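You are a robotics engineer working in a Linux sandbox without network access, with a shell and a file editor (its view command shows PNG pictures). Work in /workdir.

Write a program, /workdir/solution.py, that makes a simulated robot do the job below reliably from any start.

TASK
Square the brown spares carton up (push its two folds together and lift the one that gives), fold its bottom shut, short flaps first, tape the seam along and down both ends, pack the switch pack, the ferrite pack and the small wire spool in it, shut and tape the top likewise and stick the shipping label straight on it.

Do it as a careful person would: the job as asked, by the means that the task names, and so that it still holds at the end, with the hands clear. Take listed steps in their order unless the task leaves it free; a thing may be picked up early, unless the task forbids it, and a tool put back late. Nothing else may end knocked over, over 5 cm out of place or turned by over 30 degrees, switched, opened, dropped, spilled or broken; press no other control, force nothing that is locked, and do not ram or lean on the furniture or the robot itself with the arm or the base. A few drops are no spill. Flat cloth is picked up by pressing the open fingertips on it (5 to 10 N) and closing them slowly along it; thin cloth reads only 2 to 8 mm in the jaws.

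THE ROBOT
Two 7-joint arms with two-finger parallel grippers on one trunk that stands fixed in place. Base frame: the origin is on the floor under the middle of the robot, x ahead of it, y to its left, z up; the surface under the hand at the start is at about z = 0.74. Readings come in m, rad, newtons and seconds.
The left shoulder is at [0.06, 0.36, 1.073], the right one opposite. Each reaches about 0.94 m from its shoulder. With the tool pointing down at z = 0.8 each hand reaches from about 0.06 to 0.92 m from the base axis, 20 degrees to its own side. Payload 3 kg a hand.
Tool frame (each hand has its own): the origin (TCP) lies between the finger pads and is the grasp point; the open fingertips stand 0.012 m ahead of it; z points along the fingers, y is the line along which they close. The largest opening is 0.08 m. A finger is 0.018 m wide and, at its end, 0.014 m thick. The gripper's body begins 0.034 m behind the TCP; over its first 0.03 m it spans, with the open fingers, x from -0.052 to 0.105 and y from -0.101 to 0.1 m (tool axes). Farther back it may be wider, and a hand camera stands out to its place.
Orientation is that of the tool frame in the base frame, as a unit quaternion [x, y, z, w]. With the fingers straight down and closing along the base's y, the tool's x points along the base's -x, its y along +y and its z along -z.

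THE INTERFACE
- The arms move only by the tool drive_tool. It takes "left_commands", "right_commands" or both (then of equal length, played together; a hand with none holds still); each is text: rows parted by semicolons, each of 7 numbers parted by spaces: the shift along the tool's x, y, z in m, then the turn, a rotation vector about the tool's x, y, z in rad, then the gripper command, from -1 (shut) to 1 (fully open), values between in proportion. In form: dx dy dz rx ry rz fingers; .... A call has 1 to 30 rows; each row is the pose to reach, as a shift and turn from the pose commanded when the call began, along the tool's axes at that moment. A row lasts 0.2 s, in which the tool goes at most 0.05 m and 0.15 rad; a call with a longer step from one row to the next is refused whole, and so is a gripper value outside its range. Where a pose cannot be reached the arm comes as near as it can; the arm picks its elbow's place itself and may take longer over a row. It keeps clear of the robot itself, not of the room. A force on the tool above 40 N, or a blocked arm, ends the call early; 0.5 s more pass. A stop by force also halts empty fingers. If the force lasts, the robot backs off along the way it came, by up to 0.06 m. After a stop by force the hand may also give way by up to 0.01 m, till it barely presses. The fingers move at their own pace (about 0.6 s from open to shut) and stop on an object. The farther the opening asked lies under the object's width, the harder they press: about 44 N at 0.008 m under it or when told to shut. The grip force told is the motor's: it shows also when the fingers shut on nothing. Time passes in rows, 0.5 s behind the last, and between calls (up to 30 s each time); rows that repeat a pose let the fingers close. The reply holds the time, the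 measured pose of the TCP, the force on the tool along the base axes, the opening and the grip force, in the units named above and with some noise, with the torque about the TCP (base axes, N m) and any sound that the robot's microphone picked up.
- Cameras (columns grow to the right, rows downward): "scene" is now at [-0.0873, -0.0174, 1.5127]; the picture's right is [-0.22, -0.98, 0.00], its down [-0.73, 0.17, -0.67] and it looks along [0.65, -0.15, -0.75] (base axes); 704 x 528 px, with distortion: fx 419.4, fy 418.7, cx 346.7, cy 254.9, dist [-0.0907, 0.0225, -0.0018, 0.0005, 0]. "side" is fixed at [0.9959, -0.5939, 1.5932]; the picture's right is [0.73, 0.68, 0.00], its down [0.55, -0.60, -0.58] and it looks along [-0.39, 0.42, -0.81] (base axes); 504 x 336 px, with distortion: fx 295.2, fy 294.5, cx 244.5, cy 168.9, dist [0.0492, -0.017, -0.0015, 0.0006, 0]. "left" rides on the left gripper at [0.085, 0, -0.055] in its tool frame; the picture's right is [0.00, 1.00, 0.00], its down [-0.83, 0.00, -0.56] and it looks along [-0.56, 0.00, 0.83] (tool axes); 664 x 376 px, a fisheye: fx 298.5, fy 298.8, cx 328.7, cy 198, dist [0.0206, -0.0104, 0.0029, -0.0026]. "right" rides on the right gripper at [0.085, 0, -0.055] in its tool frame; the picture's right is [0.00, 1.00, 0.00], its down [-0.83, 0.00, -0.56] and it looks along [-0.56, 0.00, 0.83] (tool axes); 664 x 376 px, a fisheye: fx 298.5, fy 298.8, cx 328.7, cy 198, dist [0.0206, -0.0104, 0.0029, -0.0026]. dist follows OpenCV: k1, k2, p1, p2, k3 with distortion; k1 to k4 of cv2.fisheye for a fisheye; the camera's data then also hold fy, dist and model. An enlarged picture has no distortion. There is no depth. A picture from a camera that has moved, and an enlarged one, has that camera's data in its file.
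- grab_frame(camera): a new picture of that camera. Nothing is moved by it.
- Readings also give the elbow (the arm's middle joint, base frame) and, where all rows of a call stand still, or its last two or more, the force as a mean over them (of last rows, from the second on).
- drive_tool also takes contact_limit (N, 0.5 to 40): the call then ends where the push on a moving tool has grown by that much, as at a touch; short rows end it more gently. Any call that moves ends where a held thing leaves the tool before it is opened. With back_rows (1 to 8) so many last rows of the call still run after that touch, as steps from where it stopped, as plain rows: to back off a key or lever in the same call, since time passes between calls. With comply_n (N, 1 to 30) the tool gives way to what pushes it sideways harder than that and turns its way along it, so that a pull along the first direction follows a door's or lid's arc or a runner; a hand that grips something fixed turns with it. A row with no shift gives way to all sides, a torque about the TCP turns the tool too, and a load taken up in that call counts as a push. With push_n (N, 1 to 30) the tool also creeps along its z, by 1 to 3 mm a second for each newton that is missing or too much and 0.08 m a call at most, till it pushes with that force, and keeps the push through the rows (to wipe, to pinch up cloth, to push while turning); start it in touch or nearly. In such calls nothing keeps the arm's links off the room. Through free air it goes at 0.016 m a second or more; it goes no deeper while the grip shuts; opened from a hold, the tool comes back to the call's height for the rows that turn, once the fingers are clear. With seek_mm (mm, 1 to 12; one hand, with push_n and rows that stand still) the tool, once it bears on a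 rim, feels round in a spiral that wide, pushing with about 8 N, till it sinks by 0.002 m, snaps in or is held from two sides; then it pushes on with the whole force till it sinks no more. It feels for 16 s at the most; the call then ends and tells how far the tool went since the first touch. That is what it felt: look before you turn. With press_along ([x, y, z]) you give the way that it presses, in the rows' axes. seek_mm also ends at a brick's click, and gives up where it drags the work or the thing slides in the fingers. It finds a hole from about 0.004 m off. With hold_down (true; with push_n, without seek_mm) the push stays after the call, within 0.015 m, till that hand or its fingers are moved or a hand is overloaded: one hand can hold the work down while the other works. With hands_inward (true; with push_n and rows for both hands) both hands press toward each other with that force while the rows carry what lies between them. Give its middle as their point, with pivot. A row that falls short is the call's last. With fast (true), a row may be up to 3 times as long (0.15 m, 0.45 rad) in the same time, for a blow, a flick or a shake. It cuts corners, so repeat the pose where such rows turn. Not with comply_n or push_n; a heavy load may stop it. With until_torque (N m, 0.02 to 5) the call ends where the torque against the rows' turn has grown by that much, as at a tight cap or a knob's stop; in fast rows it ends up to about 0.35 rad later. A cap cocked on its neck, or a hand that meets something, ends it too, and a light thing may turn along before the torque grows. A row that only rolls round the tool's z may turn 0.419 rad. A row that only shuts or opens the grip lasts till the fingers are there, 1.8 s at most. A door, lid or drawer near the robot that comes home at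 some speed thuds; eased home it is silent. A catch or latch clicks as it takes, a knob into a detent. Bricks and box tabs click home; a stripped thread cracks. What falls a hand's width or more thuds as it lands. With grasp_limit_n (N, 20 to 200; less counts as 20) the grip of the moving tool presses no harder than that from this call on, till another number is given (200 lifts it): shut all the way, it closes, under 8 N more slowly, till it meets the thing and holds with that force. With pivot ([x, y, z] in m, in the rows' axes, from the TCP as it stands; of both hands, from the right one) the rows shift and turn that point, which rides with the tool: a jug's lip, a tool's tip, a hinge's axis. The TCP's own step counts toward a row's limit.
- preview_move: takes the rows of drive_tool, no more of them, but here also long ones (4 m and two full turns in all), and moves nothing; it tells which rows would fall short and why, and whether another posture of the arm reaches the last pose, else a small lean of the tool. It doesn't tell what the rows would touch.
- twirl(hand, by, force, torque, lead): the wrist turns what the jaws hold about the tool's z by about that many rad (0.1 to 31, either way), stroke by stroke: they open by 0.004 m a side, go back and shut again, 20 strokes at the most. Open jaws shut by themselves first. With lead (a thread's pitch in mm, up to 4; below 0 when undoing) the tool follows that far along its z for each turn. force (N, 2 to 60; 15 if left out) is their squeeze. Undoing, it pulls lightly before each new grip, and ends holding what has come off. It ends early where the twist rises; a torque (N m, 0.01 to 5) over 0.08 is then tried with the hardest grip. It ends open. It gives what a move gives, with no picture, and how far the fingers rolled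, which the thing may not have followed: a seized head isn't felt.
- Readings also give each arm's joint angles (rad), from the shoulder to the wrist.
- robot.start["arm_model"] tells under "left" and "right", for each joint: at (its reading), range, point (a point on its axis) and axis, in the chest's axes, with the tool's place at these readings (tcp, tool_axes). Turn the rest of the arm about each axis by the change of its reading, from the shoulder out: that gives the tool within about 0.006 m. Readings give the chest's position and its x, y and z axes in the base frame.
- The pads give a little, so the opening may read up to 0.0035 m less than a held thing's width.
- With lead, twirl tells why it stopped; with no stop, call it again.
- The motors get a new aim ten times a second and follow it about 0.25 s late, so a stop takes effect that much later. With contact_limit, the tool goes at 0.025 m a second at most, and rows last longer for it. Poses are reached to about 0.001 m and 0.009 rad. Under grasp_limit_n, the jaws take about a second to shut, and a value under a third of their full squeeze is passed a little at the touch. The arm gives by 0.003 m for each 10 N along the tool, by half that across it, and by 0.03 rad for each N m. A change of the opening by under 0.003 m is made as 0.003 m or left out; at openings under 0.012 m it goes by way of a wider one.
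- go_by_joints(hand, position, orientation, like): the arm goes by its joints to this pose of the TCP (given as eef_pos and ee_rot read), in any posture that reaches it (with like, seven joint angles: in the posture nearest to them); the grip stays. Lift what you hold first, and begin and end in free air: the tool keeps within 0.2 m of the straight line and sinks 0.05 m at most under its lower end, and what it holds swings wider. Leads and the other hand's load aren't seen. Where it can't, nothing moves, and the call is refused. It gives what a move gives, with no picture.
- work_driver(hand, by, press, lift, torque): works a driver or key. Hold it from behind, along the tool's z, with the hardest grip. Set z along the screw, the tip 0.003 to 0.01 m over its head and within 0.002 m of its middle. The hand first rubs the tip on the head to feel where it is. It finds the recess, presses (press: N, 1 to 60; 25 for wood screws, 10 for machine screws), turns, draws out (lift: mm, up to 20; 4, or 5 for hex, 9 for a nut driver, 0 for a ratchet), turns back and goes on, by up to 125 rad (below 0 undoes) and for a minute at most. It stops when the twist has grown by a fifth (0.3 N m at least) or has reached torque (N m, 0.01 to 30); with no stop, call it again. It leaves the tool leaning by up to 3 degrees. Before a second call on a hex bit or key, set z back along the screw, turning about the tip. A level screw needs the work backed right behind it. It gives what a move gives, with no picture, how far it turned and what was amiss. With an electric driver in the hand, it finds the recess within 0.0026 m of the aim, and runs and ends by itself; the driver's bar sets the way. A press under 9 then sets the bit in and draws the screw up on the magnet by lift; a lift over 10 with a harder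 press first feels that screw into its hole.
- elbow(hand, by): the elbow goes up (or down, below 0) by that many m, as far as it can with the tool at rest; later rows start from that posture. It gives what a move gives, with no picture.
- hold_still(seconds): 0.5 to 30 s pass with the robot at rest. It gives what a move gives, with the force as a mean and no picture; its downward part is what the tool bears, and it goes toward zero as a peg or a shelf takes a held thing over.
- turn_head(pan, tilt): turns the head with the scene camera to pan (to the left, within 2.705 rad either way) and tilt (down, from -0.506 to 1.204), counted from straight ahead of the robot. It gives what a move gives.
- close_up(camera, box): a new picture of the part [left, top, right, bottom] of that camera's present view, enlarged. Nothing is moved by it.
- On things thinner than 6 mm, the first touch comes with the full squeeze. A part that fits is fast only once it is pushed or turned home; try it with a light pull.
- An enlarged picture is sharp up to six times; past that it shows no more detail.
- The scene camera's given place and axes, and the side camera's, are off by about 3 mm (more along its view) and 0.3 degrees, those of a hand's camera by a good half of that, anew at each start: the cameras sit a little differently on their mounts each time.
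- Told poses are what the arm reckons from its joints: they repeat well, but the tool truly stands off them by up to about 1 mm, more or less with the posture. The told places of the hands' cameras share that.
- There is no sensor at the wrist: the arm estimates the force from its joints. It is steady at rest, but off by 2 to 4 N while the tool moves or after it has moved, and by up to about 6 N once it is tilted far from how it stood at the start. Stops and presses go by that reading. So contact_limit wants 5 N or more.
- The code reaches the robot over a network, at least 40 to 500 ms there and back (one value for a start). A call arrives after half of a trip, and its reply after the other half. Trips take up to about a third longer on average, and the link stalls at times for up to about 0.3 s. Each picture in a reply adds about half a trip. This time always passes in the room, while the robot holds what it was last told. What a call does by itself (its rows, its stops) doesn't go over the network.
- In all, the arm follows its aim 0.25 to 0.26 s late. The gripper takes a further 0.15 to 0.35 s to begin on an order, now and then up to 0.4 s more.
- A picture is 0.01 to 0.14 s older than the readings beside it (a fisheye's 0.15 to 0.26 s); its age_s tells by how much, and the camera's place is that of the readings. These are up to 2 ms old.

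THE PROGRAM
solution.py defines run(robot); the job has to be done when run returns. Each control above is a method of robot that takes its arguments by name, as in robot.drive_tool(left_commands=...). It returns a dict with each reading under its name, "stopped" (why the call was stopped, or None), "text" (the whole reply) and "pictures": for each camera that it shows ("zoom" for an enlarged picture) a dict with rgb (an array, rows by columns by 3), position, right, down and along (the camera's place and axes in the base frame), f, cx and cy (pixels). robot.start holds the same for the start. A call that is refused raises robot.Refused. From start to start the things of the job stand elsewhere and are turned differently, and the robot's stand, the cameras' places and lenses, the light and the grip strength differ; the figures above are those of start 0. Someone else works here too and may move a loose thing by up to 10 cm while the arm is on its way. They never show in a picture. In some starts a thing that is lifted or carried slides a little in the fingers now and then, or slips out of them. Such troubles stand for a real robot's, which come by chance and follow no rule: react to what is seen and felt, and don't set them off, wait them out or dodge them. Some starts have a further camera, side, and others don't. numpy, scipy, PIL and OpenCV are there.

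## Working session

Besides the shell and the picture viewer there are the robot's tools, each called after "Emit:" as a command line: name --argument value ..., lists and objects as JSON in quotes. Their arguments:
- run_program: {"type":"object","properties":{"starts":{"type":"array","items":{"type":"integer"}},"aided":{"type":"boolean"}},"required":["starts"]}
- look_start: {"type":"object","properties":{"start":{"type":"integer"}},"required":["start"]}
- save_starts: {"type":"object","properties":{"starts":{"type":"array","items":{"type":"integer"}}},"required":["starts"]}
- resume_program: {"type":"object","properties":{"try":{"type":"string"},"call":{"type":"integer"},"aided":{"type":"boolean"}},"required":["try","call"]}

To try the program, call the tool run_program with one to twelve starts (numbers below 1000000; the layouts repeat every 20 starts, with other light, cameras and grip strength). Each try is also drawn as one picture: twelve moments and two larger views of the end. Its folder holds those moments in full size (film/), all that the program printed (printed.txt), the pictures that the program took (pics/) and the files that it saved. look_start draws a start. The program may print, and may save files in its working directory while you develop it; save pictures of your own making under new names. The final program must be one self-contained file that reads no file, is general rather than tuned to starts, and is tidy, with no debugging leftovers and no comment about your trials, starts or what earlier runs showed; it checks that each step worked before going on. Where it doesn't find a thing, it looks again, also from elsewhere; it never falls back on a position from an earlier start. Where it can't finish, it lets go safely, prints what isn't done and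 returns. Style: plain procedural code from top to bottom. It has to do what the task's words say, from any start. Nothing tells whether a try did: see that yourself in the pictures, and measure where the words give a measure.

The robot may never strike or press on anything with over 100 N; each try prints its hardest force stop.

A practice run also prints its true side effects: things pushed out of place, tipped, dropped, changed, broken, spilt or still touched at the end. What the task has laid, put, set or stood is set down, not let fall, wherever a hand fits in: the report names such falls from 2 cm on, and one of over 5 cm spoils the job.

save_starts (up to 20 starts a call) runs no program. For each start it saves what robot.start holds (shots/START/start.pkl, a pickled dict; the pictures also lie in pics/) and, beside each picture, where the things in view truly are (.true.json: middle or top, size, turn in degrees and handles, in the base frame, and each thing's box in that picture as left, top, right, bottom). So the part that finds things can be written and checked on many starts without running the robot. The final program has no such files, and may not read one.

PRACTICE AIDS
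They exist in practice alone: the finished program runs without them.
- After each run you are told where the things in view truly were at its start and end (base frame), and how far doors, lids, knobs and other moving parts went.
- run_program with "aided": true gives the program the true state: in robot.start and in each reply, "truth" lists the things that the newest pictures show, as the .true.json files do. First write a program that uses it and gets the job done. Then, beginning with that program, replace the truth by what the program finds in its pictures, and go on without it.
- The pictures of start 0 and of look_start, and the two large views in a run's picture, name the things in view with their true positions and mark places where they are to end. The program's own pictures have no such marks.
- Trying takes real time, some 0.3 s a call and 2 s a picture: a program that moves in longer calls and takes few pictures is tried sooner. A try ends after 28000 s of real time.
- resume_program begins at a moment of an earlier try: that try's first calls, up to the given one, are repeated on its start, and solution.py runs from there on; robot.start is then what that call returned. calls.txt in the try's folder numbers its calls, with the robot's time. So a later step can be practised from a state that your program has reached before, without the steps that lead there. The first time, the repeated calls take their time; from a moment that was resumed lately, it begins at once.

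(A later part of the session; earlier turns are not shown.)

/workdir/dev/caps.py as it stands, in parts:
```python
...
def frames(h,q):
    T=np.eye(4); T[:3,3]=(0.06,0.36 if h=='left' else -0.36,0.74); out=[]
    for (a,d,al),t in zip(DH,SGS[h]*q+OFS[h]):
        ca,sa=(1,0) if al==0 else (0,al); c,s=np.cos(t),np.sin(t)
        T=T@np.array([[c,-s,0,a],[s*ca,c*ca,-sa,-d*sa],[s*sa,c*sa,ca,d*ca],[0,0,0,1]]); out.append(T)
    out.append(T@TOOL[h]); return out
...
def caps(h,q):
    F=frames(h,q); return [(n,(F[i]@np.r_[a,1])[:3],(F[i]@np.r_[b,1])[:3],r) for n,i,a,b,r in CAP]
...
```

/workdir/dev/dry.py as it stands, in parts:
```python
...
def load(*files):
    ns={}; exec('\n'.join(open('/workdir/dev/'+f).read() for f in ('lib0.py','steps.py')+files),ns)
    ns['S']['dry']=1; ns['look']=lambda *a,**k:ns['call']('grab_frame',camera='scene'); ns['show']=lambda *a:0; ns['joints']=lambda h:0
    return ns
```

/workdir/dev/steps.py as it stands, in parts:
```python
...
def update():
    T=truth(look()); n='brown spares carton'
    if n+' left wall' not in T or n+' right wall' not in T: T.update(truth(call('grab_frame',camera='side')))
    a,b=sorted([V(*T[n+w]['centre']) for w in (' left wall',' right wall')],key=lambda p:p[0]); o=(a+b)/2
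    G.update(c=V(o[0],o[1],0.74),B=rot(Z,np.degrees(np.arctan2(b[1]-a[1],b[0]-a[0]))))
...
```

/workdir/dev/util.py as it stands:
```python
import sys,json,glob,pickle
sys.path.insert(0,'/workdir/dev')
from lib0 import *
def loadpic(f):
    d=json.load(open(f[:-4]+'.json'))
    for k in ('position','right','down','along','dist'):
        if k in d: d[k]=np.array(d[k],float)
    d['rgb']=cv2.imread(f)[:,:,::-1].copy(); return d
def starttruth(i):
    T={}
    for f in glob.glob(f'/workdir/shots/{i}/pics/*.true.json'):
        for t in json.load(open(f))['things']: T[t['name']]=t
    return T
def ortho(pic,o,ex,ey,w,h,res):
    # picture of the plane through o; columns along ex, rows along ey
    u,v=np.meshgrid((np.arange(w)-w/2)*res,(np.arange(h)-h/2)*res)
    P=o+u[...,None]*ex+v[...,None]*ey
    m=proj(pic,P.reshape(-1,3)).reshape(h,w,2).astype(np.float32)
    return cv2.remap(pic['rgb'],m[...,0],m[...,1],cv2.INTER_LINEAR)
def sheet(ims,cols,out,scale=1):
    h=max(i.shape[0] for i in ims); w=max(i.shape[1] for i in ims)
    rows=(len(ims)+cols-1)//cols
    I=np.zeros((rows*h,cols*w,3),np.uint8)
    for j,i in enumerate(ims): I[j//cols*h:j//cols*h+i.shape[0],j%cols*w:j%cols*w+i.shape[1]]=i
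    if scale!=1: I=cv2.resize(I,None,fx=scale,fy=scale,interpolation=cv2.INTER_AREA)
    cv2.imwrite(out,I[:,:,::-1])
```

```bash
cd /workdir/dev; python3 - <<'E'
import pickle,numpy as np
import caps
from util import *
for i in (0,5,16):
    s=pickle.load(open(f'/workdir/shots/{i}/start.pkl','rb'))
    print(i,s['chest position'],[ (np.array(s[h+'_eef_pos'])-caps.frames(h,np.array(s[h+'_joint angles']))[7][:3,3]).round(4) for h in('left','right')])
print(s['arm_model']['left']); print(s['arm_model']['right']); print(caps.TOOL); print(s.keys())
print([ (round(pickle.load(open(f'/workdir/shots/{i}/start.pkl','rb'))['chest position'][2],3), starttruth(i)['brown spares carton']['foot_top_z'][0]) for i in range(20)])
E
```

```text
0 [-0.0, -0.0001, 1.073] [array([ 0., -0.,  0.]), array([-0.,  0.,  0.])]
5 [0.0, -0.0, 1.0729] [array([ 0.0002, -0.0002, -0.0002]), array([ 0.    , -0.0006,  0.0004])]
16 [0.0002, -0.0, 1.0732] [array([ 0.0001, -0.    , -0.0002]), array([-0.0004,  0.0006, -0.    ])]
{'at': [0.02077, -0.0651, 0.03107, 2.27224, 0.00297, 0.93375, 0.05009], 'range': [[-2.86234, 2.86234], [-1.72788, 1.72788], [-2.86234, 2.86234], [0.10472, 3.03687], [-2.86234, 2.86234], [-0.57596, 3.12414], [-3.64774, 2.07694]], 'point': [[0.06, 0.36, 0.0], [0.06, 0.36, 0.0], [0.0395, 0.3604, 0.3153], [0.1217, 0.3562, 0.3207], [0.4791, 0.338, 0.1588], [0.4791, 0.338, 0.1588], [0.567, 0.3335, 0.0519]], 'axis': [[0.0, 0.0, -1.0], [0.0208, 0.9998, 0.0], [0.065, -0.0014, -0.9979], [0.0517, 0.9987, 0.002], [-0.8032, 0.0404, 0.5943], [0.05, 0.9988, -0.0004], [-0.0006, 0.0004, 1.0]], 'slides': [False, False, False, False, False, False, False], 'tcp': [0.5671, 0.3335, -0.0481], 'tool_axes': [[-1.0, -0.0001, -0.0006], [-0.0001, 1.0, -0.0004], [0.0006, -0.0004, -1.0]]}
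{'at': [0.30788, 0.33929, 0.08255, 1.76296, -0.03334, 1.04161, 0.40108], 'range': [[-2.86234, 2.86234], [-1.72788, 1.72788], [-2.86234, 2.86234], [0.10472, 3.03687], [-2.86234, 2.86234], [-0.57596, 3.12414], [-3.64774, 2.07694]], 'point': [[0.06, -0.36, 0.0], [0.06, -0.36, 0.0], [0.1602, -0.3281, 0.298], [0.232, -0.2981, 0.2706], [0.5763, -0.1546, 0.1476], [0.5763, -0.1546, 0.1476], [0.6573, -0.1203, 0.0405]], 'axis': [[0.0, 0.0, 1.0], [-0.3031, 0.953, 0.0], [0.3171, 0.1009, 0.943], [-0.3762, 0.9261, 0.0274], [0.794, 0.3375, -0.5057], [-0.3919, 0.92, -0.0013], [-0.0003, -0.0016, -1.0]], 'slides': [False, False, False, False, False, False, False], 'tcp': [0.6572, -0.1205, -0.0595], 'tool_axes': [[-1.0, -0.0017, 0.0003], [-0.0017, 1.0, -0.0016], [-0.0003, -0.0016, -1.0]]}
{'left': array([[-0.7069,  0.7073, -0.0009,  0.0001],
       [-0.7073, -0.7069,  0.0008, -0.0003],
       [-0.0001,  0.0012,  1.    ,  0.2068],
       [ 0.    ,  0.    ,  0.    ,  1.    ]]), 'right': array([[-0.7056, -0.7086,  0.0002,  0.0001],
       [ 0.7086, -0.7056,  0.0009, -0.0002],
       [-0.0004,  0.0008,  1.    ,  0.2071],
       [ 0.    ,  0.    ,  0.    ,  1.    ]])}
dict_keys(['stopped', 'text', 'clock', 'left_eef_pos', 'left_ee_rot', 'left_ft_force', 'left_wrist_torque', 'left_width', 'left_grip_force', 'left_joint angles', 'left_elbow', 'right_eef_pos', 'right_ee_rot', 'right_ft_force', 'right_wrist_torque', 'right_width', 'right_grip_force', 'right_joint angles', 'right_elbow', 'chest position', 'chest axes', 'head pan, tilt', 'pictures', 'arm_model'])
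[(1.073, 0.74), (1.073, 0.74), (1.073, 0.74), (1.073, 0.74), (1.073, 0.74), (1.073, 0.74), (1.073, 0.74), (1.073, 0.74), (1.073, 0.74), (1.073, 0.74), (1.073, 0.74), (1.073, 0.74), (1.073, 0.74), (1.073, 0.74), (1.073, 0.74), (1.073, 0.74), (1.073, 0.74), (1.073, 0.74), (1.073, 0.74), (1.073, 0.74)]
```

```bash
cd /workdir/dev; cat > p1_motion.py <<'E'
"""Sets up, tapes, packs, closes and labels the brown spares carton with two arms."""
import itertools

import cv2
import numpy as np
from scipy.optimize import least_squares
from scipy.spatial.transform import Rotation

X, Y, Z = np.eye(3)
HANDS = ('left', 'right')
SIDE = {'left': 1, 'right': -1}
TABLE = 0.74

state = {}  # the robot, its last reply, and what each hand was last told
room = {}   # where the things of the job were last seen
box = {}    # the carton's foot point, axes (x along the seam) and rim height


# ---------------------------------------------------------------- geometry

def vec(*values):
    return np.array(values, float)


def unit(v):
    return np.asarray(v, float) / np.linalg.norm(v)


def rot(axis, degrees):
    return Rotation.from_rotvec(unit(axis) * np.radians(degrees)).as_matrix()


def sincos(degrees):
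    return np.sin(np.radians(degrees)), np.cos(np.radians(degrees))


def bearing(v):
    return np.degrees(np.arctan2(v[1], v[0]))


def wrap(angle, period=360):
    return (angle + period / 2) % period - period / 2


def tool(fingers, closing):
    z = unit(fingers)
    y = unit(closing - z * (closing @ z))
    return np.stack([np.cross(y, z), y, z], 1)


def lean(camera_side, degrees=0, toward=None):
    """Fingers down with the camera on the given side; the wrist then leans toward a level direction."""
    toward = camera_side if toward is None else toward
    return rot(np.cross(Z, toward), degrees) @ tool(-Z, np.cross(-Z, camera_side))


def turn_between(a, b):
    return cv2.Rodrigues(a.T @ b)[0].ravel()


def mix(a, b, share):
    return a[0] + (b[0] - a[0]) * share, a[1] @ cv2.Rodrigues(turn_between(a[1], b[1]) * share)[0]


def shifted(pose, by):
    return pose[0] + by, pose[1]


def up(pose, by):
    return shifted(pose, by * Z)


def back(pose, by):
    return shifted(pose, -by * pose[1][:, 2])


def on_box(*point):
    return box['foot'] + box['axes'] @ vec(*point)


def placed(pose):
    return on_box(*pose[0]), box['axes'] @ pose[1]


# ---------------------------------------------------------------- moving the hands

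def call(name, **arguments):
    reply = getattr(state['robot'], name)(**arguments)
    if 'left_eef_pos' in reply:
        state['reply'] = reply
    return reply


def reading(hand, name):
    return np.array(state['reply'][hand + '_' + name])


def pose_of(hand):
    return reading(hand, 'eef_pos'), Rotation.from_quat(reading(hand, 'ee_rot')).as_matrix()


def force(hand):
    return reading(hand, 'ft_force')


def aim(hand):
    return state['aim'][hand]


def play(paths, grips=None, **options):
    """Drives the hands through their poses, one row a pose."""
    state['grip'].update(grips or {})
    count = max(len(path) for path in paths.values())
    for first in range(0, count, 30):
        commands = {}
        for hand, path in paths.items():
            rows = (path + path[-1:] * count)[first:min(count, first + 30)]
            origin, axes = aim(hand)
            commands[hand + '_commands'] = ';'.join(
                ' '.join('%.5f' % v for v in [*axes.T @ (p - origin), *turn_between(axes, r), state['grip'][hand]])
                for p, r in rows)
            state['aim'][hand] = rows[-1]
        reply = call('drive_tool', **commands, **options)
        state['heard'] += ''.join(line for line in reply['text'].split('\n') if 'heard' in line)
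        if reply['stopped'] or 'out of reach' in reply['text'] or 'measured one' in reply['text']:
            state['aim'].update({hand: pose_of(hand) for hand in HANDS})
            if reply['stopped'] and 'contact_limit' in options:
                return reply
            raise RuntimeError('a move ended early (%s)' % (reply['stopped'] or 'out of reach'))
    for hand in paths:
        off = np.linalg.norm(aim(hand)[0] - pose_of(hand)[0])
        if 'push_n' in options or (off > 0.0025 and np.linalg.norm(force(hand)) < 5.5):
            state['aim'][hand] = pose_of(hand)[0], aim(hand)[1]
    return reply


def legs(goals, step, turn):
    """The hands' ways with equally many poses each, and the number of steps that each leg takes."""
    count = max(len(way) for way in goals.values())
    ways = {hand: way + way[-1:] * (count - len(way)) for hand, way in goals.items()}
    steps = [max(max(np.linalg.norm(way[i + 1][0] - way[i][0]) / step,
                     np.linalg.norm(turn_between(way[i][1], way[i + 1][1])) / turn, 1e-6) for way in ways.values())
             for i in range(count - 1)]
    return ways, np.array(steps)


def go(goals, grips=None, step=0.045, **options):
    """Moves the hands together through their lists of poses, easing in and out."""
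    ways, steps = legs({hand: [aim(hand)] + way for hand, way in goals.items()}, step, 0.14 * min(1, step / 0.02) ** 0.5)
    ends = np.r_[0, np.cumsum(steps)]
    pace = [0.5] + [1.0] * max(0, int(np.ceil(ends[-1] - 1.2))) + [0.5, 0.2]
    marks = np.cumsum(pace) / sum(pace) * ends[-1]
    leg = np.clip(np.searchsorted(ends, marks) - 1, 0, len(steps) - 1)
    return play({hand: [mix(way[i], way[i + 1], (mark - ends[i]) / steps[i]) for i, mark in zip(leg, marks)]
                 for hand, way in ways.items()}, grips, **options)


def move(hand, *poses, grip=None, **options):
    return go({hand: list(poses)}, None if grip is None else {hand: grip}, **options)


def set_grips(grips, **options):
    return play({hand: [aim(hand)] * 2 for hand in grips}, grips, **options)


def bear_down(hand, newtons):
    """The hand presses down where it is, and keeps pressing till it is next moved."""
    way = [float(v) for v in aim(hand)[1].T @ -Z]
    play({hand: [aim(hand)] * 8}, push_n=newtons, press_along=way, hold_down=True)


# ---------------------------------------------------------------- choosing the arms' postures

# Each link's length, offset and twist (modified Denavit-Hartenberg), and its shape as rods with a radius.
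LINKS = [(0, 0.333, 0), (0, 0, -1), (0, 0.316, 1), (0.0825, 0, 1), (-0.0825, 0.384, -1), (0, 0, 1), (0.088, 0, 1)]
SENSE = {'left': vec(-1, 1, -1, -1, -1, -1, -1), 'right': vec(1, 1, 1, -1, 1, -1, 1)}
RODS = [(2, (0, 0, -.22), (0, 0, -.07), .06), (3, (0, 0, -.06), (0, 0, .06), .06), (4, (0, 0, -.31), (0, 0, -.21), .06),
        (4, (0, .08, -.2), (0, .08, -.06), .028), (4, (0, .04, 0), (0, .08, 0), .048), (5, (0, 0, -.03), (0, 0, .012), .048),
        (6, (0, 0, -.04), (0, 0, .07), .044), (7, (0, -.08, -.07), (0, .08, -.07), .028),
        (7, (-.036, 0, -.068), (.094, 0, -.07), .018)]
BALLS = np.array([(link, *p, radius) for link, a, b, radius in RODS
                  for p in np.linspace(a, b, 2 + int(np.linalg.norm(np.subtract(a, b)) / 0.04))])


def link_frames(hand, angles):
    """The frames of the seven links and of the tool, for each row of joint angles."""
    angles = angles * SENSE[hand] + vec(0, 0, 0, 0, 0, np.pi, -SIDE[hand] * np.pi / 4)
    frame, frames = np.eye(4), []
    frame[:3, 3] = 0.06, 0.36 * SIDE[hand], 0.74
    for (length, offset, twist), angle in zip(LINKS, angles.T):
        c, s, level = np.cos(angle), np.sin(angle), 1 - abs(twist)
        link = np.zeros((len(angle), 4, 4))
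        link[:, 0, 0], link[:, 0, 1], link[:, 1, 0], link[:, 1, 1] = c, -s, s * level, c * level
        link[:, 2, 0], link[:, 2, 1] = s * twist, c * twist
        link[:, :3, 2], link[:, :, 3] = (0, -twist, level), (length, -offset * twist, offset * level, 1)
        frame = frame @ link
        frames.append(frame)
    flange = np.eye(4)
    flange[:3, :3], flange[2, 3] = rot(Z, -135 * SIDE[hand]), 0.207
    return np.stack(frames + [frame @ flange], 1)


def reach(hand, angles, pose, rounds):
    """Takes each posture to the pose by the least joint motion, as the arm does; also gives the miss."""
    for _ in range(rounds):
        frames = link_frames(hand, angles)
        tcp = frames[:, 7, :3, 3]
        miss = np.c_[pose[0] - tcp, Rotation.from_matrix(pose[1] @ frames[:, 7, :3, :3].transpose(0, 2, 1)).as_rotvec()]
        axes = frames[:, :7, :3, 2] * SENSE[hand][:, None]
        gain = np.concatenate([np.cross(axes, tcp[:, None] - frames[:, :7, :3, 3]), axes], 2)
        change = (gain @ np.linalg.solve(gain.transpose(0, 2, 1) @ gain + 1e-4 * np.eye(6), miss[..., None]))[..., 0]
        angles = angles + change * np.minimum(1, 0.4 / (abs(change).max(1, keepdims=True) + 1e-9))
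    return angles, np.linalg.norm(miss[:, :3], axis=1)


def arm_balls(hand, angles):
    frames = link_frames(hand, angles)[:, BALLS[:, 0].astype(int)]
    return (frames[..., :3, :3] @ BALLS[:, 1:4, None])[..., 0] + frames[..., :3, 3]


def room_gap(points):
    """How far the points lie from the things on the table, the carton and the instruction board."""
    local = (points - box['foot']) @ box['axes']
    carton = np.linalg.norm(np.maximum(abs(local) - vec(0.12, 0.12, box['top']), 0), axis=-1)
    board = (room['back'] - points[..., 0]) * 0.94 + (points[..., 2] - TABLE) * 0.34
    return np.minimum(np.minimum(points[..., 2] - TABLE - 0.05, carton), np.maximum(board, points[..., 2] - TABLE - 0.27))


def lack(value, wanted):
    return (np.maximum(0, wanted - value) / wanted) ** 2


def follow(hand, angles, way):
    """Follows the way from each posture; gives the postures on it and a cost for all that gets tight."""
    limits = state['limits']
    trail, cost = [], np.zeros((5, len(angles)))
    for pose in way:
        before = angles
        angles, miss = reach(hand, angles, pose, 3)
        margin = np.minimum(angles - limits[:, 0], limits[:, 1] - angles).min(1)
        links = BALLS[:, 0] < 6
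        gap = (room_gap(arm_balls(hand, angles)[:, links]) - BALLS[links, 4]).min(1)
        cost = np.maximum(cost, [lack(margin, 0.3), lack(gap, 0.04), lack(0.9 - abs(angles - before).max(1), 0.6),
                                 np.minimum(miss / 0.002, 10) ** 2, 0.3 * lack(angles[:, 5] + 0.5, 0.8)])
        trail.append(angles)
    return np.array(trail), cost.sum(0)


def postures(hand, pose):
    """The arm's different postures that reach the pose."""
    seeds = np.array([(-0.8 * roll, 0.2, roll, 2.2, twist, 0.9, spin)
                      for roll in np.linspace(-1.8, 1.8, 10) for twist in (-1.3, 0, 1.3) for spin in (-2.6, -0.8, 1.0)])
    angles, miss = reach(hand, seeds, pose, 25)
    limits, found = state['limits'], []
    angles[:, 6] = wrap(angles[:, 6] - limits[6].mean(), 2 * np.pi) + limits[6].mean()
    for q in angles[(miss < 0.001) & (np.minimum(angles - limits[:, 0], limits[:, 1] - angles).min(1) > 0.1)]:
        if all(abs(q - other).max() > 0.15 for other in found):
            found.append(q)
    return np.array(found).reshape(-1, 7)


def dense(goals):
    ways, steps = legs(goals, 0.05, 0.2)
    return {hand: way[:1] + [mix(a, b, share) for a, b, n in zip(way, way[1:], np.ceil(steps).astype(int))
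                             for share in np.arange(1, n + 1) / n] for hand, way in ways.items()}


def aloft(pose):
    """The pose raised so that the whole hand clears the carton."""
    low = min((pose[1] @ vec(*p))[2] for p in [(0, 0, .012), (.11, 0, -.055), (-.052, 0, -.05), (0, .1, -.034), (0, -.1, -.034)])
    return up(pose, max(0, TABLE + max(box['top'], 0.1) + 0.03 + state['load'] - low - pose[0][2]))


def parked(hand, axes):
    return vec(0.45, 0.3 * SIDE[hand], 1.17), axes


def plan(goals):
    """The least cost of following the ways, and for each hand the posture to begin from (None: as it stands)."""
    work, options = dense(goals), {}
    for hand in HANDS:
        now = reading(hand, 'joint angles')[None]
        if hand not in goals:
            options[hand] = [(0, None, now)]
            continue
        entry, rest = aloft(work[hand][0]), parked(hand, work[hand][0][1])
        options[hand] = []
        for angles, lead in ((now, [aim(hand), aloft(aim(hand))]), (postures(hand, rest), [rest])):
            if len(angles):
                trail, cost = follow(hand, angles, dense({hand: lead + [entry, work[hand][0]]})[hand] + work[hand])
                cost += 0.02 * abs(trail[-1, :, 2]) + (0 if angles is now else 0.1)
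                options[hand] += [(cost[i], None if angles is now else angles[i], trail[-len(work[hand]):, i])
                                  for i in np.argsort(cost)[:10]]
    balls = {hand: [arm_balls(hand, trail[::2]) for _, _, trail in options[hand]] for hand in HANDS}
    best = (np.inf, {})
    for (left, a), (right, b) in itertools.product(*(zip(options[hand], balls[hand]) for hand in HANDS)):
        if left[0] + right[0] < best[0]:
            gaps = np.linalg.norm(a[:, :, None] - b[:, None], axis=-1) - BALLS[:, 4] - BALLS[:, 4, None]
            cost = left[0] + right[0] + 2 * lack(gaps.min(), 0.05)
            if cost < best[0]:
                best = cost, {'left': left[1], 'right': right[1]}
    return best


def by_joints(hand, pose, like):
    call('go_by_joints', hand=hand, position=[float(v) for v in pose[0]], like=[float(v) for v in like],
         orientation=[float(v) for v in Rotation.from_matrix(pose[1]).as_quat()])
    state['aim'][hand] = pose


def bring(goals, grips=None):
    """Brings the hands over the top to the first pose of their ways, in postures that suit the whole ways."""
    starts = plan(goals)[1]
    changed = [hand for hand in goals if starts[hand] is not None]
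    if changed:
        go({hand: [aloft(aim(hand)), mix(aloft(aim(hand)), parked(hand, aim(hand)[1]), 0.7)] for hand in changed})
    for hand in changed:
        by_joints(hand, parked(hand, goals[hand][0][1]), starts[hand])
    go({hand: [aloft(aim(hand)), aloft(way[0]), way[0]] for hand, way in goals.items()}, grips)


def clear_away(hand):
    """Takes a free hand up and out of the other's way."""
    move(hand, aloft(aim(hand)), (vec(0.5, 0.4 * SIDE[hand], 1.12), aim(hand)[1]))
E
python3 - <<'E'
import sys,time,pickle; sys.path.insert(0,'/workdir/dev')
import p1_motion as m, numpy as np
s=pickle.load(open('/workdir/shots/16/start.pkl','rb'))
m.state.update(reply=s,limits=np.array(s['arm_model']['left']['range']),load=0); m.state['aim']={h:m.pose_of(h) for h in m.HANDS}
for h in m.HANDS:
    F=m.link_frames(h,m.reading(h,'joint angles')[None])[0,7]; print(F[:3,3]-m.pose_of(h)[0],np.abs(F[:3,:3]-m.pose_of(h)[1]).max())
    t=time.time(); P=m.postures(h,m.parked(h,m.lean(m.Y*m.SIDE[h],45))); print(P.round(2),time.time()-t)
print(len(m.BALLS))
E
```

```text
[ 1.44756123e-05 -2.06350784e-04  3.49559562e-05] 0.0008481628204698708
[[ 1.94  0.71 -2.4   2.35  1.08  1.89 -2.21]
 [ 2.44  0.53 -2.74  2.38  0.91  1.63 -2.08]
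 [ 1.71  0.88 -2.29  2.33  1.18  2.07 -2.29]
 [ 0.82 -0.78 -0.81  2.46  0.26  1.17 -1.51]
 [ 1.15 -1.13 -1.01  2.46 -0.16  1.15 -1.15]
 [ 1.31 -1.39 -1.05  2.44 -0.45  1.24 -0.91]
 [ 0.66 -0.68 -0.69  2.45  0.39  1.21 -1.63]
 [ 1.04 -1.   -0.95  2.46 -0.01  1.14 -1.29]
 [ 0.37 -0.56 -0.47  2.43  0.57  1.3  -1.78]
 [ 0.02 -0.5  -0.19  2.41  0.7   1.4  -1.89]
 [ 0.2  -0.52 -0.33  2.42  0.64  1.35 -1.84]
 [-0.35 -0.49  0.12  2.39  0.81  1.51 -1.99]
 [-0.71 -0.53  0.4   2.38  0.91  1.63 -2.08]
 [-0.56 -0.51  0.29  2.38  0.87  1.58 -2.04]
 [-0.18 -0.49 -0.02  2.4   0.76  1.46 -1.95]
 [-0.98 -0.61  0.6   2.36  1.    1.75 -2.15]
 [-2.23  0.85  2.27  2.46  0.17  1.15 -1.44]
 [-1.88  1.3   2.1   2.45 -0.35  1.2  -0.99]
 [-1.77  1.49  2.09  2.43 -0.54  1.28 -0.83]
 [-2.    1.13  2.14  2.46 -0.16  1.15 -1.15]
 [-1.14 -0.68  0.7   2.35  1.05  1.84 -2.19]
 [-2.48  0.68  2.45  2.45  0.39  1.21 -1.63]] 0.011529684066772461
[ 0.00028293 -0.00067453  0.00011996] 0.001964186266994387
[[ 1.94  0.71 -2.4   2.35  1.08  1.89 -2.21]
 [ 2.44  0.53 -2.74  2.38  0.91  1.63 -2.08]
 [ 1.71  0.88 -2.29  2.33  1.18  2.07 -2.29]
 [ 0.82 -0.78 -0.81  2.46  0.26  1.17 -1.51]
 [ 1.15 -1.13 -1.01  2.46 -0.16  1.15 -1.15]
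 [ 1.31 -1.39 -1.05  2.44 -0.45  1.24 -0.91]
 [ 0.66 -0.68 -0.69  2.45  0.39  1.21 -1.63]
 [ 1.04 -1.   -0.95  2.46 -0.01  1.14 -1.29]
 [ 0.37 -0.56 -0.47  2.43  0.57  1.3  -1.78]
 [ 0.02 -0.5  -0.19  2.41  0.7   1.4  -1.89]
 [ 0.2  -0.52 -0.33  2.42  0.64  1.35 -1.84]
 [-0.35 -0.49  0.12  2.39  0.81  1.51 -1.99]
 [-0.71 -0.53  0.4   2.38  0.91  1.63 -2.08]
 [-0.56 -0.51  0.29  2.38  0.87  1.58 -2.04]
 [-0.18 -0.49 -0.02  2.4   0.76  1.46 -1.95]
 [-0.98 -0.61  0.6   2.36  1.    1.75 -2.15]
 [-2.23  0.85  2.27  2.46  0.17  1.15 -1.44]
 [-1.88  1.3   2.1   2.45 -0.35  1.2  -0.99]
 [-1.77  1.49  2.09  2.43 -0.54  1.28 -0.83]
 [-2.    1.13  2.14  2.46 -0.16  1.15 -1.15]
 [-1.14 -0.68  0.7   2.35  1.05  1.84 -2.19]
 [-2.48  0.68  2.45  2.45  0.39  1.21 -1.63]] 0.010372161865234375
40
```

```bash
cd /workdir; ls dev/p* ; wc -l dev/p1_motion.py
grep -h "heard" runs/049_start16/printed.txt runs/044_start16/printed.txt | head -5; python3 - <<'E'
import pickle
s=pickle.load(open('/workdir/shots/16/start.pkl','rb')); print(s['text'][:1500])
E
```

```text
dev/p1_motion.py
324 dev/p1_motion.py
   >> ['heard: rip']
   >> ['heard: snap']
   >> ['heard: rip']
clock: 0.0
left_eef_pos: [0.5671, 0.3336, 1.0249]
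left_ee_rot: [0.0, 1.0, 0.0, 0.0]
left_ft_force: [0.0, 0.0, 0.0]
left_wrist_torque: [0.0, 0.0, 0.0]
left_width: 0.08
left_grip_force: 0.1
left_joint angles: [0.021, -0.065, 0.031, 2.272, 0.003, 0.934, 0.051]
left_elbow: [0.1219, 0.356, 1.3939]
right_eef_pos: [0.6572, -0.1207, 1.0135]
right_ee_rot: [-0.001, 1.0, -0.001, 0.0]
right_ft_force: [0.0, 0.0, 0.0]
right_wrist_torque: [0.0, 0.0, 0.0]
right_width: 0.08
right_grip_force: 0.0
right_joint angles: [0.307, 0.339, 0.082, 1.763, -0.033, 1.042, 0.401]
right_elbow: [0.2321, -0.2978, 1.3438]
chest position: [0.0002, -0.0, 1.0732]
chest axes: [[1.0, 0.0, 0.0], [0.0, 1.0, 0.0], [0.0, 0.0, 1.0]]
head pan, tilt: [0.12, 0.871]
```

```bash
cd /workdir; cut -c1-220 runs/034_start16/printed.txt | head -60; grep -h ">>" runs/0[3-5]*/printed.txt | sed 's/[0-9.]\+/N/g' | sort | uniq -c | sort -rn | cut -c1-330 | head -20
```

```text
#3 clamp t=7.5 L [0.486, 0.0578, 0.7538] [1.3, 13.2, -0.6] 0.0 R [0.4652, -0.3301, 0.7597] [2.2, -11.8, -0.6] 0.0
#4 30.0 t=12.1 L [0.4861, 0.0582, 0.7535] [1.7, 10.9, -2.2] 0.0 R [0.4661, -0.3098, 0.8312] [1.0, -10.7, 3.9] 0.0
  look#5  ([0.48, -0.062, 0.742], -93.0, 0) bb=0 bt=0 bw=150 fb=0 ft=0 lb=0 lt=0 lw=30 rb=-0
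#6 60 t=15.2 L [0.4869, 0.0598, 0.7551] [0.6, 12.8, 2.6] 0.0 R [0.4691, -0.2557, 0.8858] [2.3, -9.4, 3.0] 0.0
  look#7  ([0.48, -0.064, 0.742], -93.0, 0) bb=0 bt=0 bw=119 fb=0 ft=0 lb=0 lt=0 lw=61 rb=-0
#8 93 t=18.4 L [0.4874, 0.0943, 0.7537] [0.5, 3.3, -1.9] 0.0 R [0.4728, -0.171, 0.9046] [2.0, -4.3, 1.4] 0.0
  look#9  ([0.478, -0.078, 0.742], -93.0, 0) bb=0 bt=0 bw=80 fb=0 ft=0 lb=0 lt=0 lw=100 rb=-0 rw=100
#10 58 t=20.9 L [0.4853, 0.0576, 0.7542] [1.1, 6.5, -1.6] 0.0 R [0.4699, -0.2603, 0.8867] [0.5, -7.6, 13.0] 0.0
  look#11  ([0.478, -0.07, 0.742], -93.0, 0) bb=0 bt=0 bw=118 fb=0 ft=0 lb=0 lt=0 lw=62 rb=-0
  look#14  ([0.479, -0.068, 0.742], -93.0, 0) bb=0 bt=0 bw=141 fb=0 ft=0 lb=0 lt=0 lw=39 rb=-0
   q left [-0.087, 0.695, 1.103, 2.538, -2.599, 1.061, 1.154] torque [-0.25, 0.13, -0.18] gripF 0.1
#19  t=38.0 L [0.3945, -0.0952, 0.9197] [2.2, -1.4, -0.4] 0.0034 R [0.4499, -0.4999, 1.0497] [1.5, 0.0, 0.5] 0.0
  look#20  ([0.449, -0.048, 0.802], -93.0, 32) bb=-3 bt=-0 bw=154 fb=0 ft=2 lb=0 lt=-1 lw=26 rb=-0 rw=26
#21  t=41.0 L [0.4444, -0.0657, 1.0392] [1.0, 1.7, -3.0] 0.0034 R [0.4501, -0.5, 1.0497] [1.2, -0.6, 0.1] 0.0
  look#22  ([0.346, -0.032, 0.929], -93.0, 88) bb=-2 bt=-0 bw=139 fb=0 ft=1 lb=0 lt=-1 lw=41 rb=-0 rw=41
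#25  t=48.6 L [0.4349, -0.0647, 0.9678] [2.6, -1.2, 0.6] 0.0034 R [0.4499, -0.4998, 1.0498] [1.3, -1.3, 1.3] 0.0
  look#26  ([0.403, -0.164, 0.861], 0.0, 90) bb=0 bt=-1 bw=140 fb=0 ft=1 lb=0 lt=-1 lw=40 rt=1 rw=40
pinch radius 0.06079999999999999
   q left [-1.161, -0.215, 2.04, 2.34, -0.553, 0.428, 1.389] torque [0.0, 0.23, 0.08] gripF 25.8
   q right [0.171, 0.047, 0.236, 2.272, 0.106, 1.072, -2.794] torque [-0.15, -0.05, 0.0] gripF 0.2
#30  t=58.1 L [0.4353, -0.0644, 0.9678] [3.2, -1.2, 0.6] 0.0034 R [0.485, -0.1597, 0.9631] [0.0, -0.8, -0.4] 0.0034
  look#31  ([0.401, -0.16, 0.861], 0.0, 90) bb=0 bt=-0 bw=142 fb=0 ft=1 lb=0 lt=-1 lw=38 rt=1 rw=38
#32 (40, 137) t=64.8 L [0.3212, -0.0195, 0.9541] [10.1, 0.3, 4.7] 0.0034 R [0.5986, -0.1992, 0.9502] [-5.9, 1.5, 4.5] 0.0034
  look#33  ([0.514, -0.165, 0.861], 1.0, 90) bb=-40 bw=45 fb=-40 ft=-0 lb=0 lt=-1 lw=135 rb=-0 rt=1 rw=135
#34 (44, 90) t=70.2 L [0.3745, 0.0071, 0.9513] [4.2, 1.6, 1.4] 0.0034 R [0.5447, -0.2281, 0.9476] [0.6, -1.7, 2.9] 0.0034
  look#35  ([0.46, -0.189, 0.861], 0.0, 90) bb=-44 bt=1 bw=90 fb=-44 ft=0 lb=0 lw=90 rb=-0 rt=1 rw=90
  look#38  ([0.46, -0.189, 0.861], 0.0, 90) bb=-36 bt=1 bw=90 fb=-36 ft=-0 lb=0 lt=-1 lw=90 rb=-0 rw=90
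#41 short t=83.9 L [0.3993, -0.1122, 0.9206] [-0.1, 0.4, 3.3] 0.0 R [0.5183, -0.11, 0.9189] [2.9, 0.0, 3.9] 0.0
  look#42  ([0.462, -0.19, 0.861], 0.0, 90) bb=-36 bt=1 bw=93 fb=-36 ft=-0 lb=89 lt=-1 lw=87 rb=89 rt=1
  look#44  ([0.462, -0.191, 0.861], 1.0, 90) bb=-36 bt=1 bw=93 fb=-36 ft=0 lb=46 lt=-1 lw=87 rb=46 rw=87
#48 hold t=96.0 L [0.4094, 0.0876, 1.0367] [0.6, 1.9, -0.6] 0.08 R [0.4955, -0.1544, 0.9074] [-0.6, -2.4, 18.6] 0.0601
  look#49  ([0.463, -0.183, 0.861], 0.0, 90) bb=-36 bt=3 bw=93 fb=-44 ft=-4 lb=86 lt=-1 lw=87 rt=1
   q left [-1.358, 0.211, 2.004, 2.616, 1.117, 0.403, -1.962] torque [-0.5, 0.17, -0.03] gripF 0.0
   >> ['left hand out of reach, approached as far as the arm can: row 15 (row 15: the arm would meet the other arm; short by 0.006 m and 0.0 rad)']
#51 left flap t=102.0 L [0.4193, -0.0296, 0.9706] [1.6, 5.6, -0.3] 0.08 R [0.4956, -0.155, 0.9067] [0.1, -2.2, 15.3] 0.0601
   >> ['left hand out of reach, approached as far as the arm can: row 8 (row 8: the arm would meet the other arm; short by 0.004 m and 0.0 rad)']
#52  t=104.4 L [0.4203, -0.0444, 0.9514] [0.8, 4.7, 3.9] 0.08 R [0.4956, -0.1551, 0.9064] [-0.2, -2.8, 14.5] 0.0601
  look#53  ([0.463, -0.183, 0.861], 0.0, 90) bb=38 bt=1 bw=93 fb=-46 ft=-5 lb=87 lt=-1 lw=87
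   !! right off by 0.0055
   >> ['stopped in row 16 (left hand): the force on the tool passed its limit at 42 N (the readings are from after the stop); the commanded pose is now the measured one']
#56 STOP t=113.7 L [0.425, -0.0286, 0.9456] [0.9, 6.3, -2.8] 0.08 R [0.5033, -0.2088, 0.9723] [1.4, -2.1, 3.9] 0.04
  look#57  ([0.475, -0.211, 0.924], 5.0, 111) bb=4 bt=-1 bw=90 fb=-20 ft=1 lb=50 lw=90 rb=54 rt=1 rw=90
      6    >> ['heard: rip']
      4    >> ['stopped in row N (right hand): the force on the tool passed its limit at N N (the readings are from after the stop); the commanded pose is now the measured one']
      3    >> ['stopped in row N (left hand): the force on the tool passed its limit at N N (the readings are from after the stop); the commanded pose is now the measured one']
      3    >> ['left hand out of reach, approached as far as the arm can: row N (row N: the arm would meet the other arm; short by N m and N rad)']
      2    >> ['left hand out of reach, approached as far as the arm can: row N (row N: joint N, N at its end (N is at the shoulder); short by N m and N rad)']
      1    >> ['right hand out of reach, approached as far as the arm can: row N (row N: joint N at its end (N is at the shoulder); short by N m and N rad)', 'heard: rip, rip, rip']
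      1    >> ['right hand out of reach, approached as far as the arm can: row N (row N: joint N at its end (N is at the shoulder); short by N m and N rad)', 'heard: rip']
      1    >> ['heard: thud']
      1    >> ['heard: snap']
      1    >> ['heard: rip, rip, rip']
```

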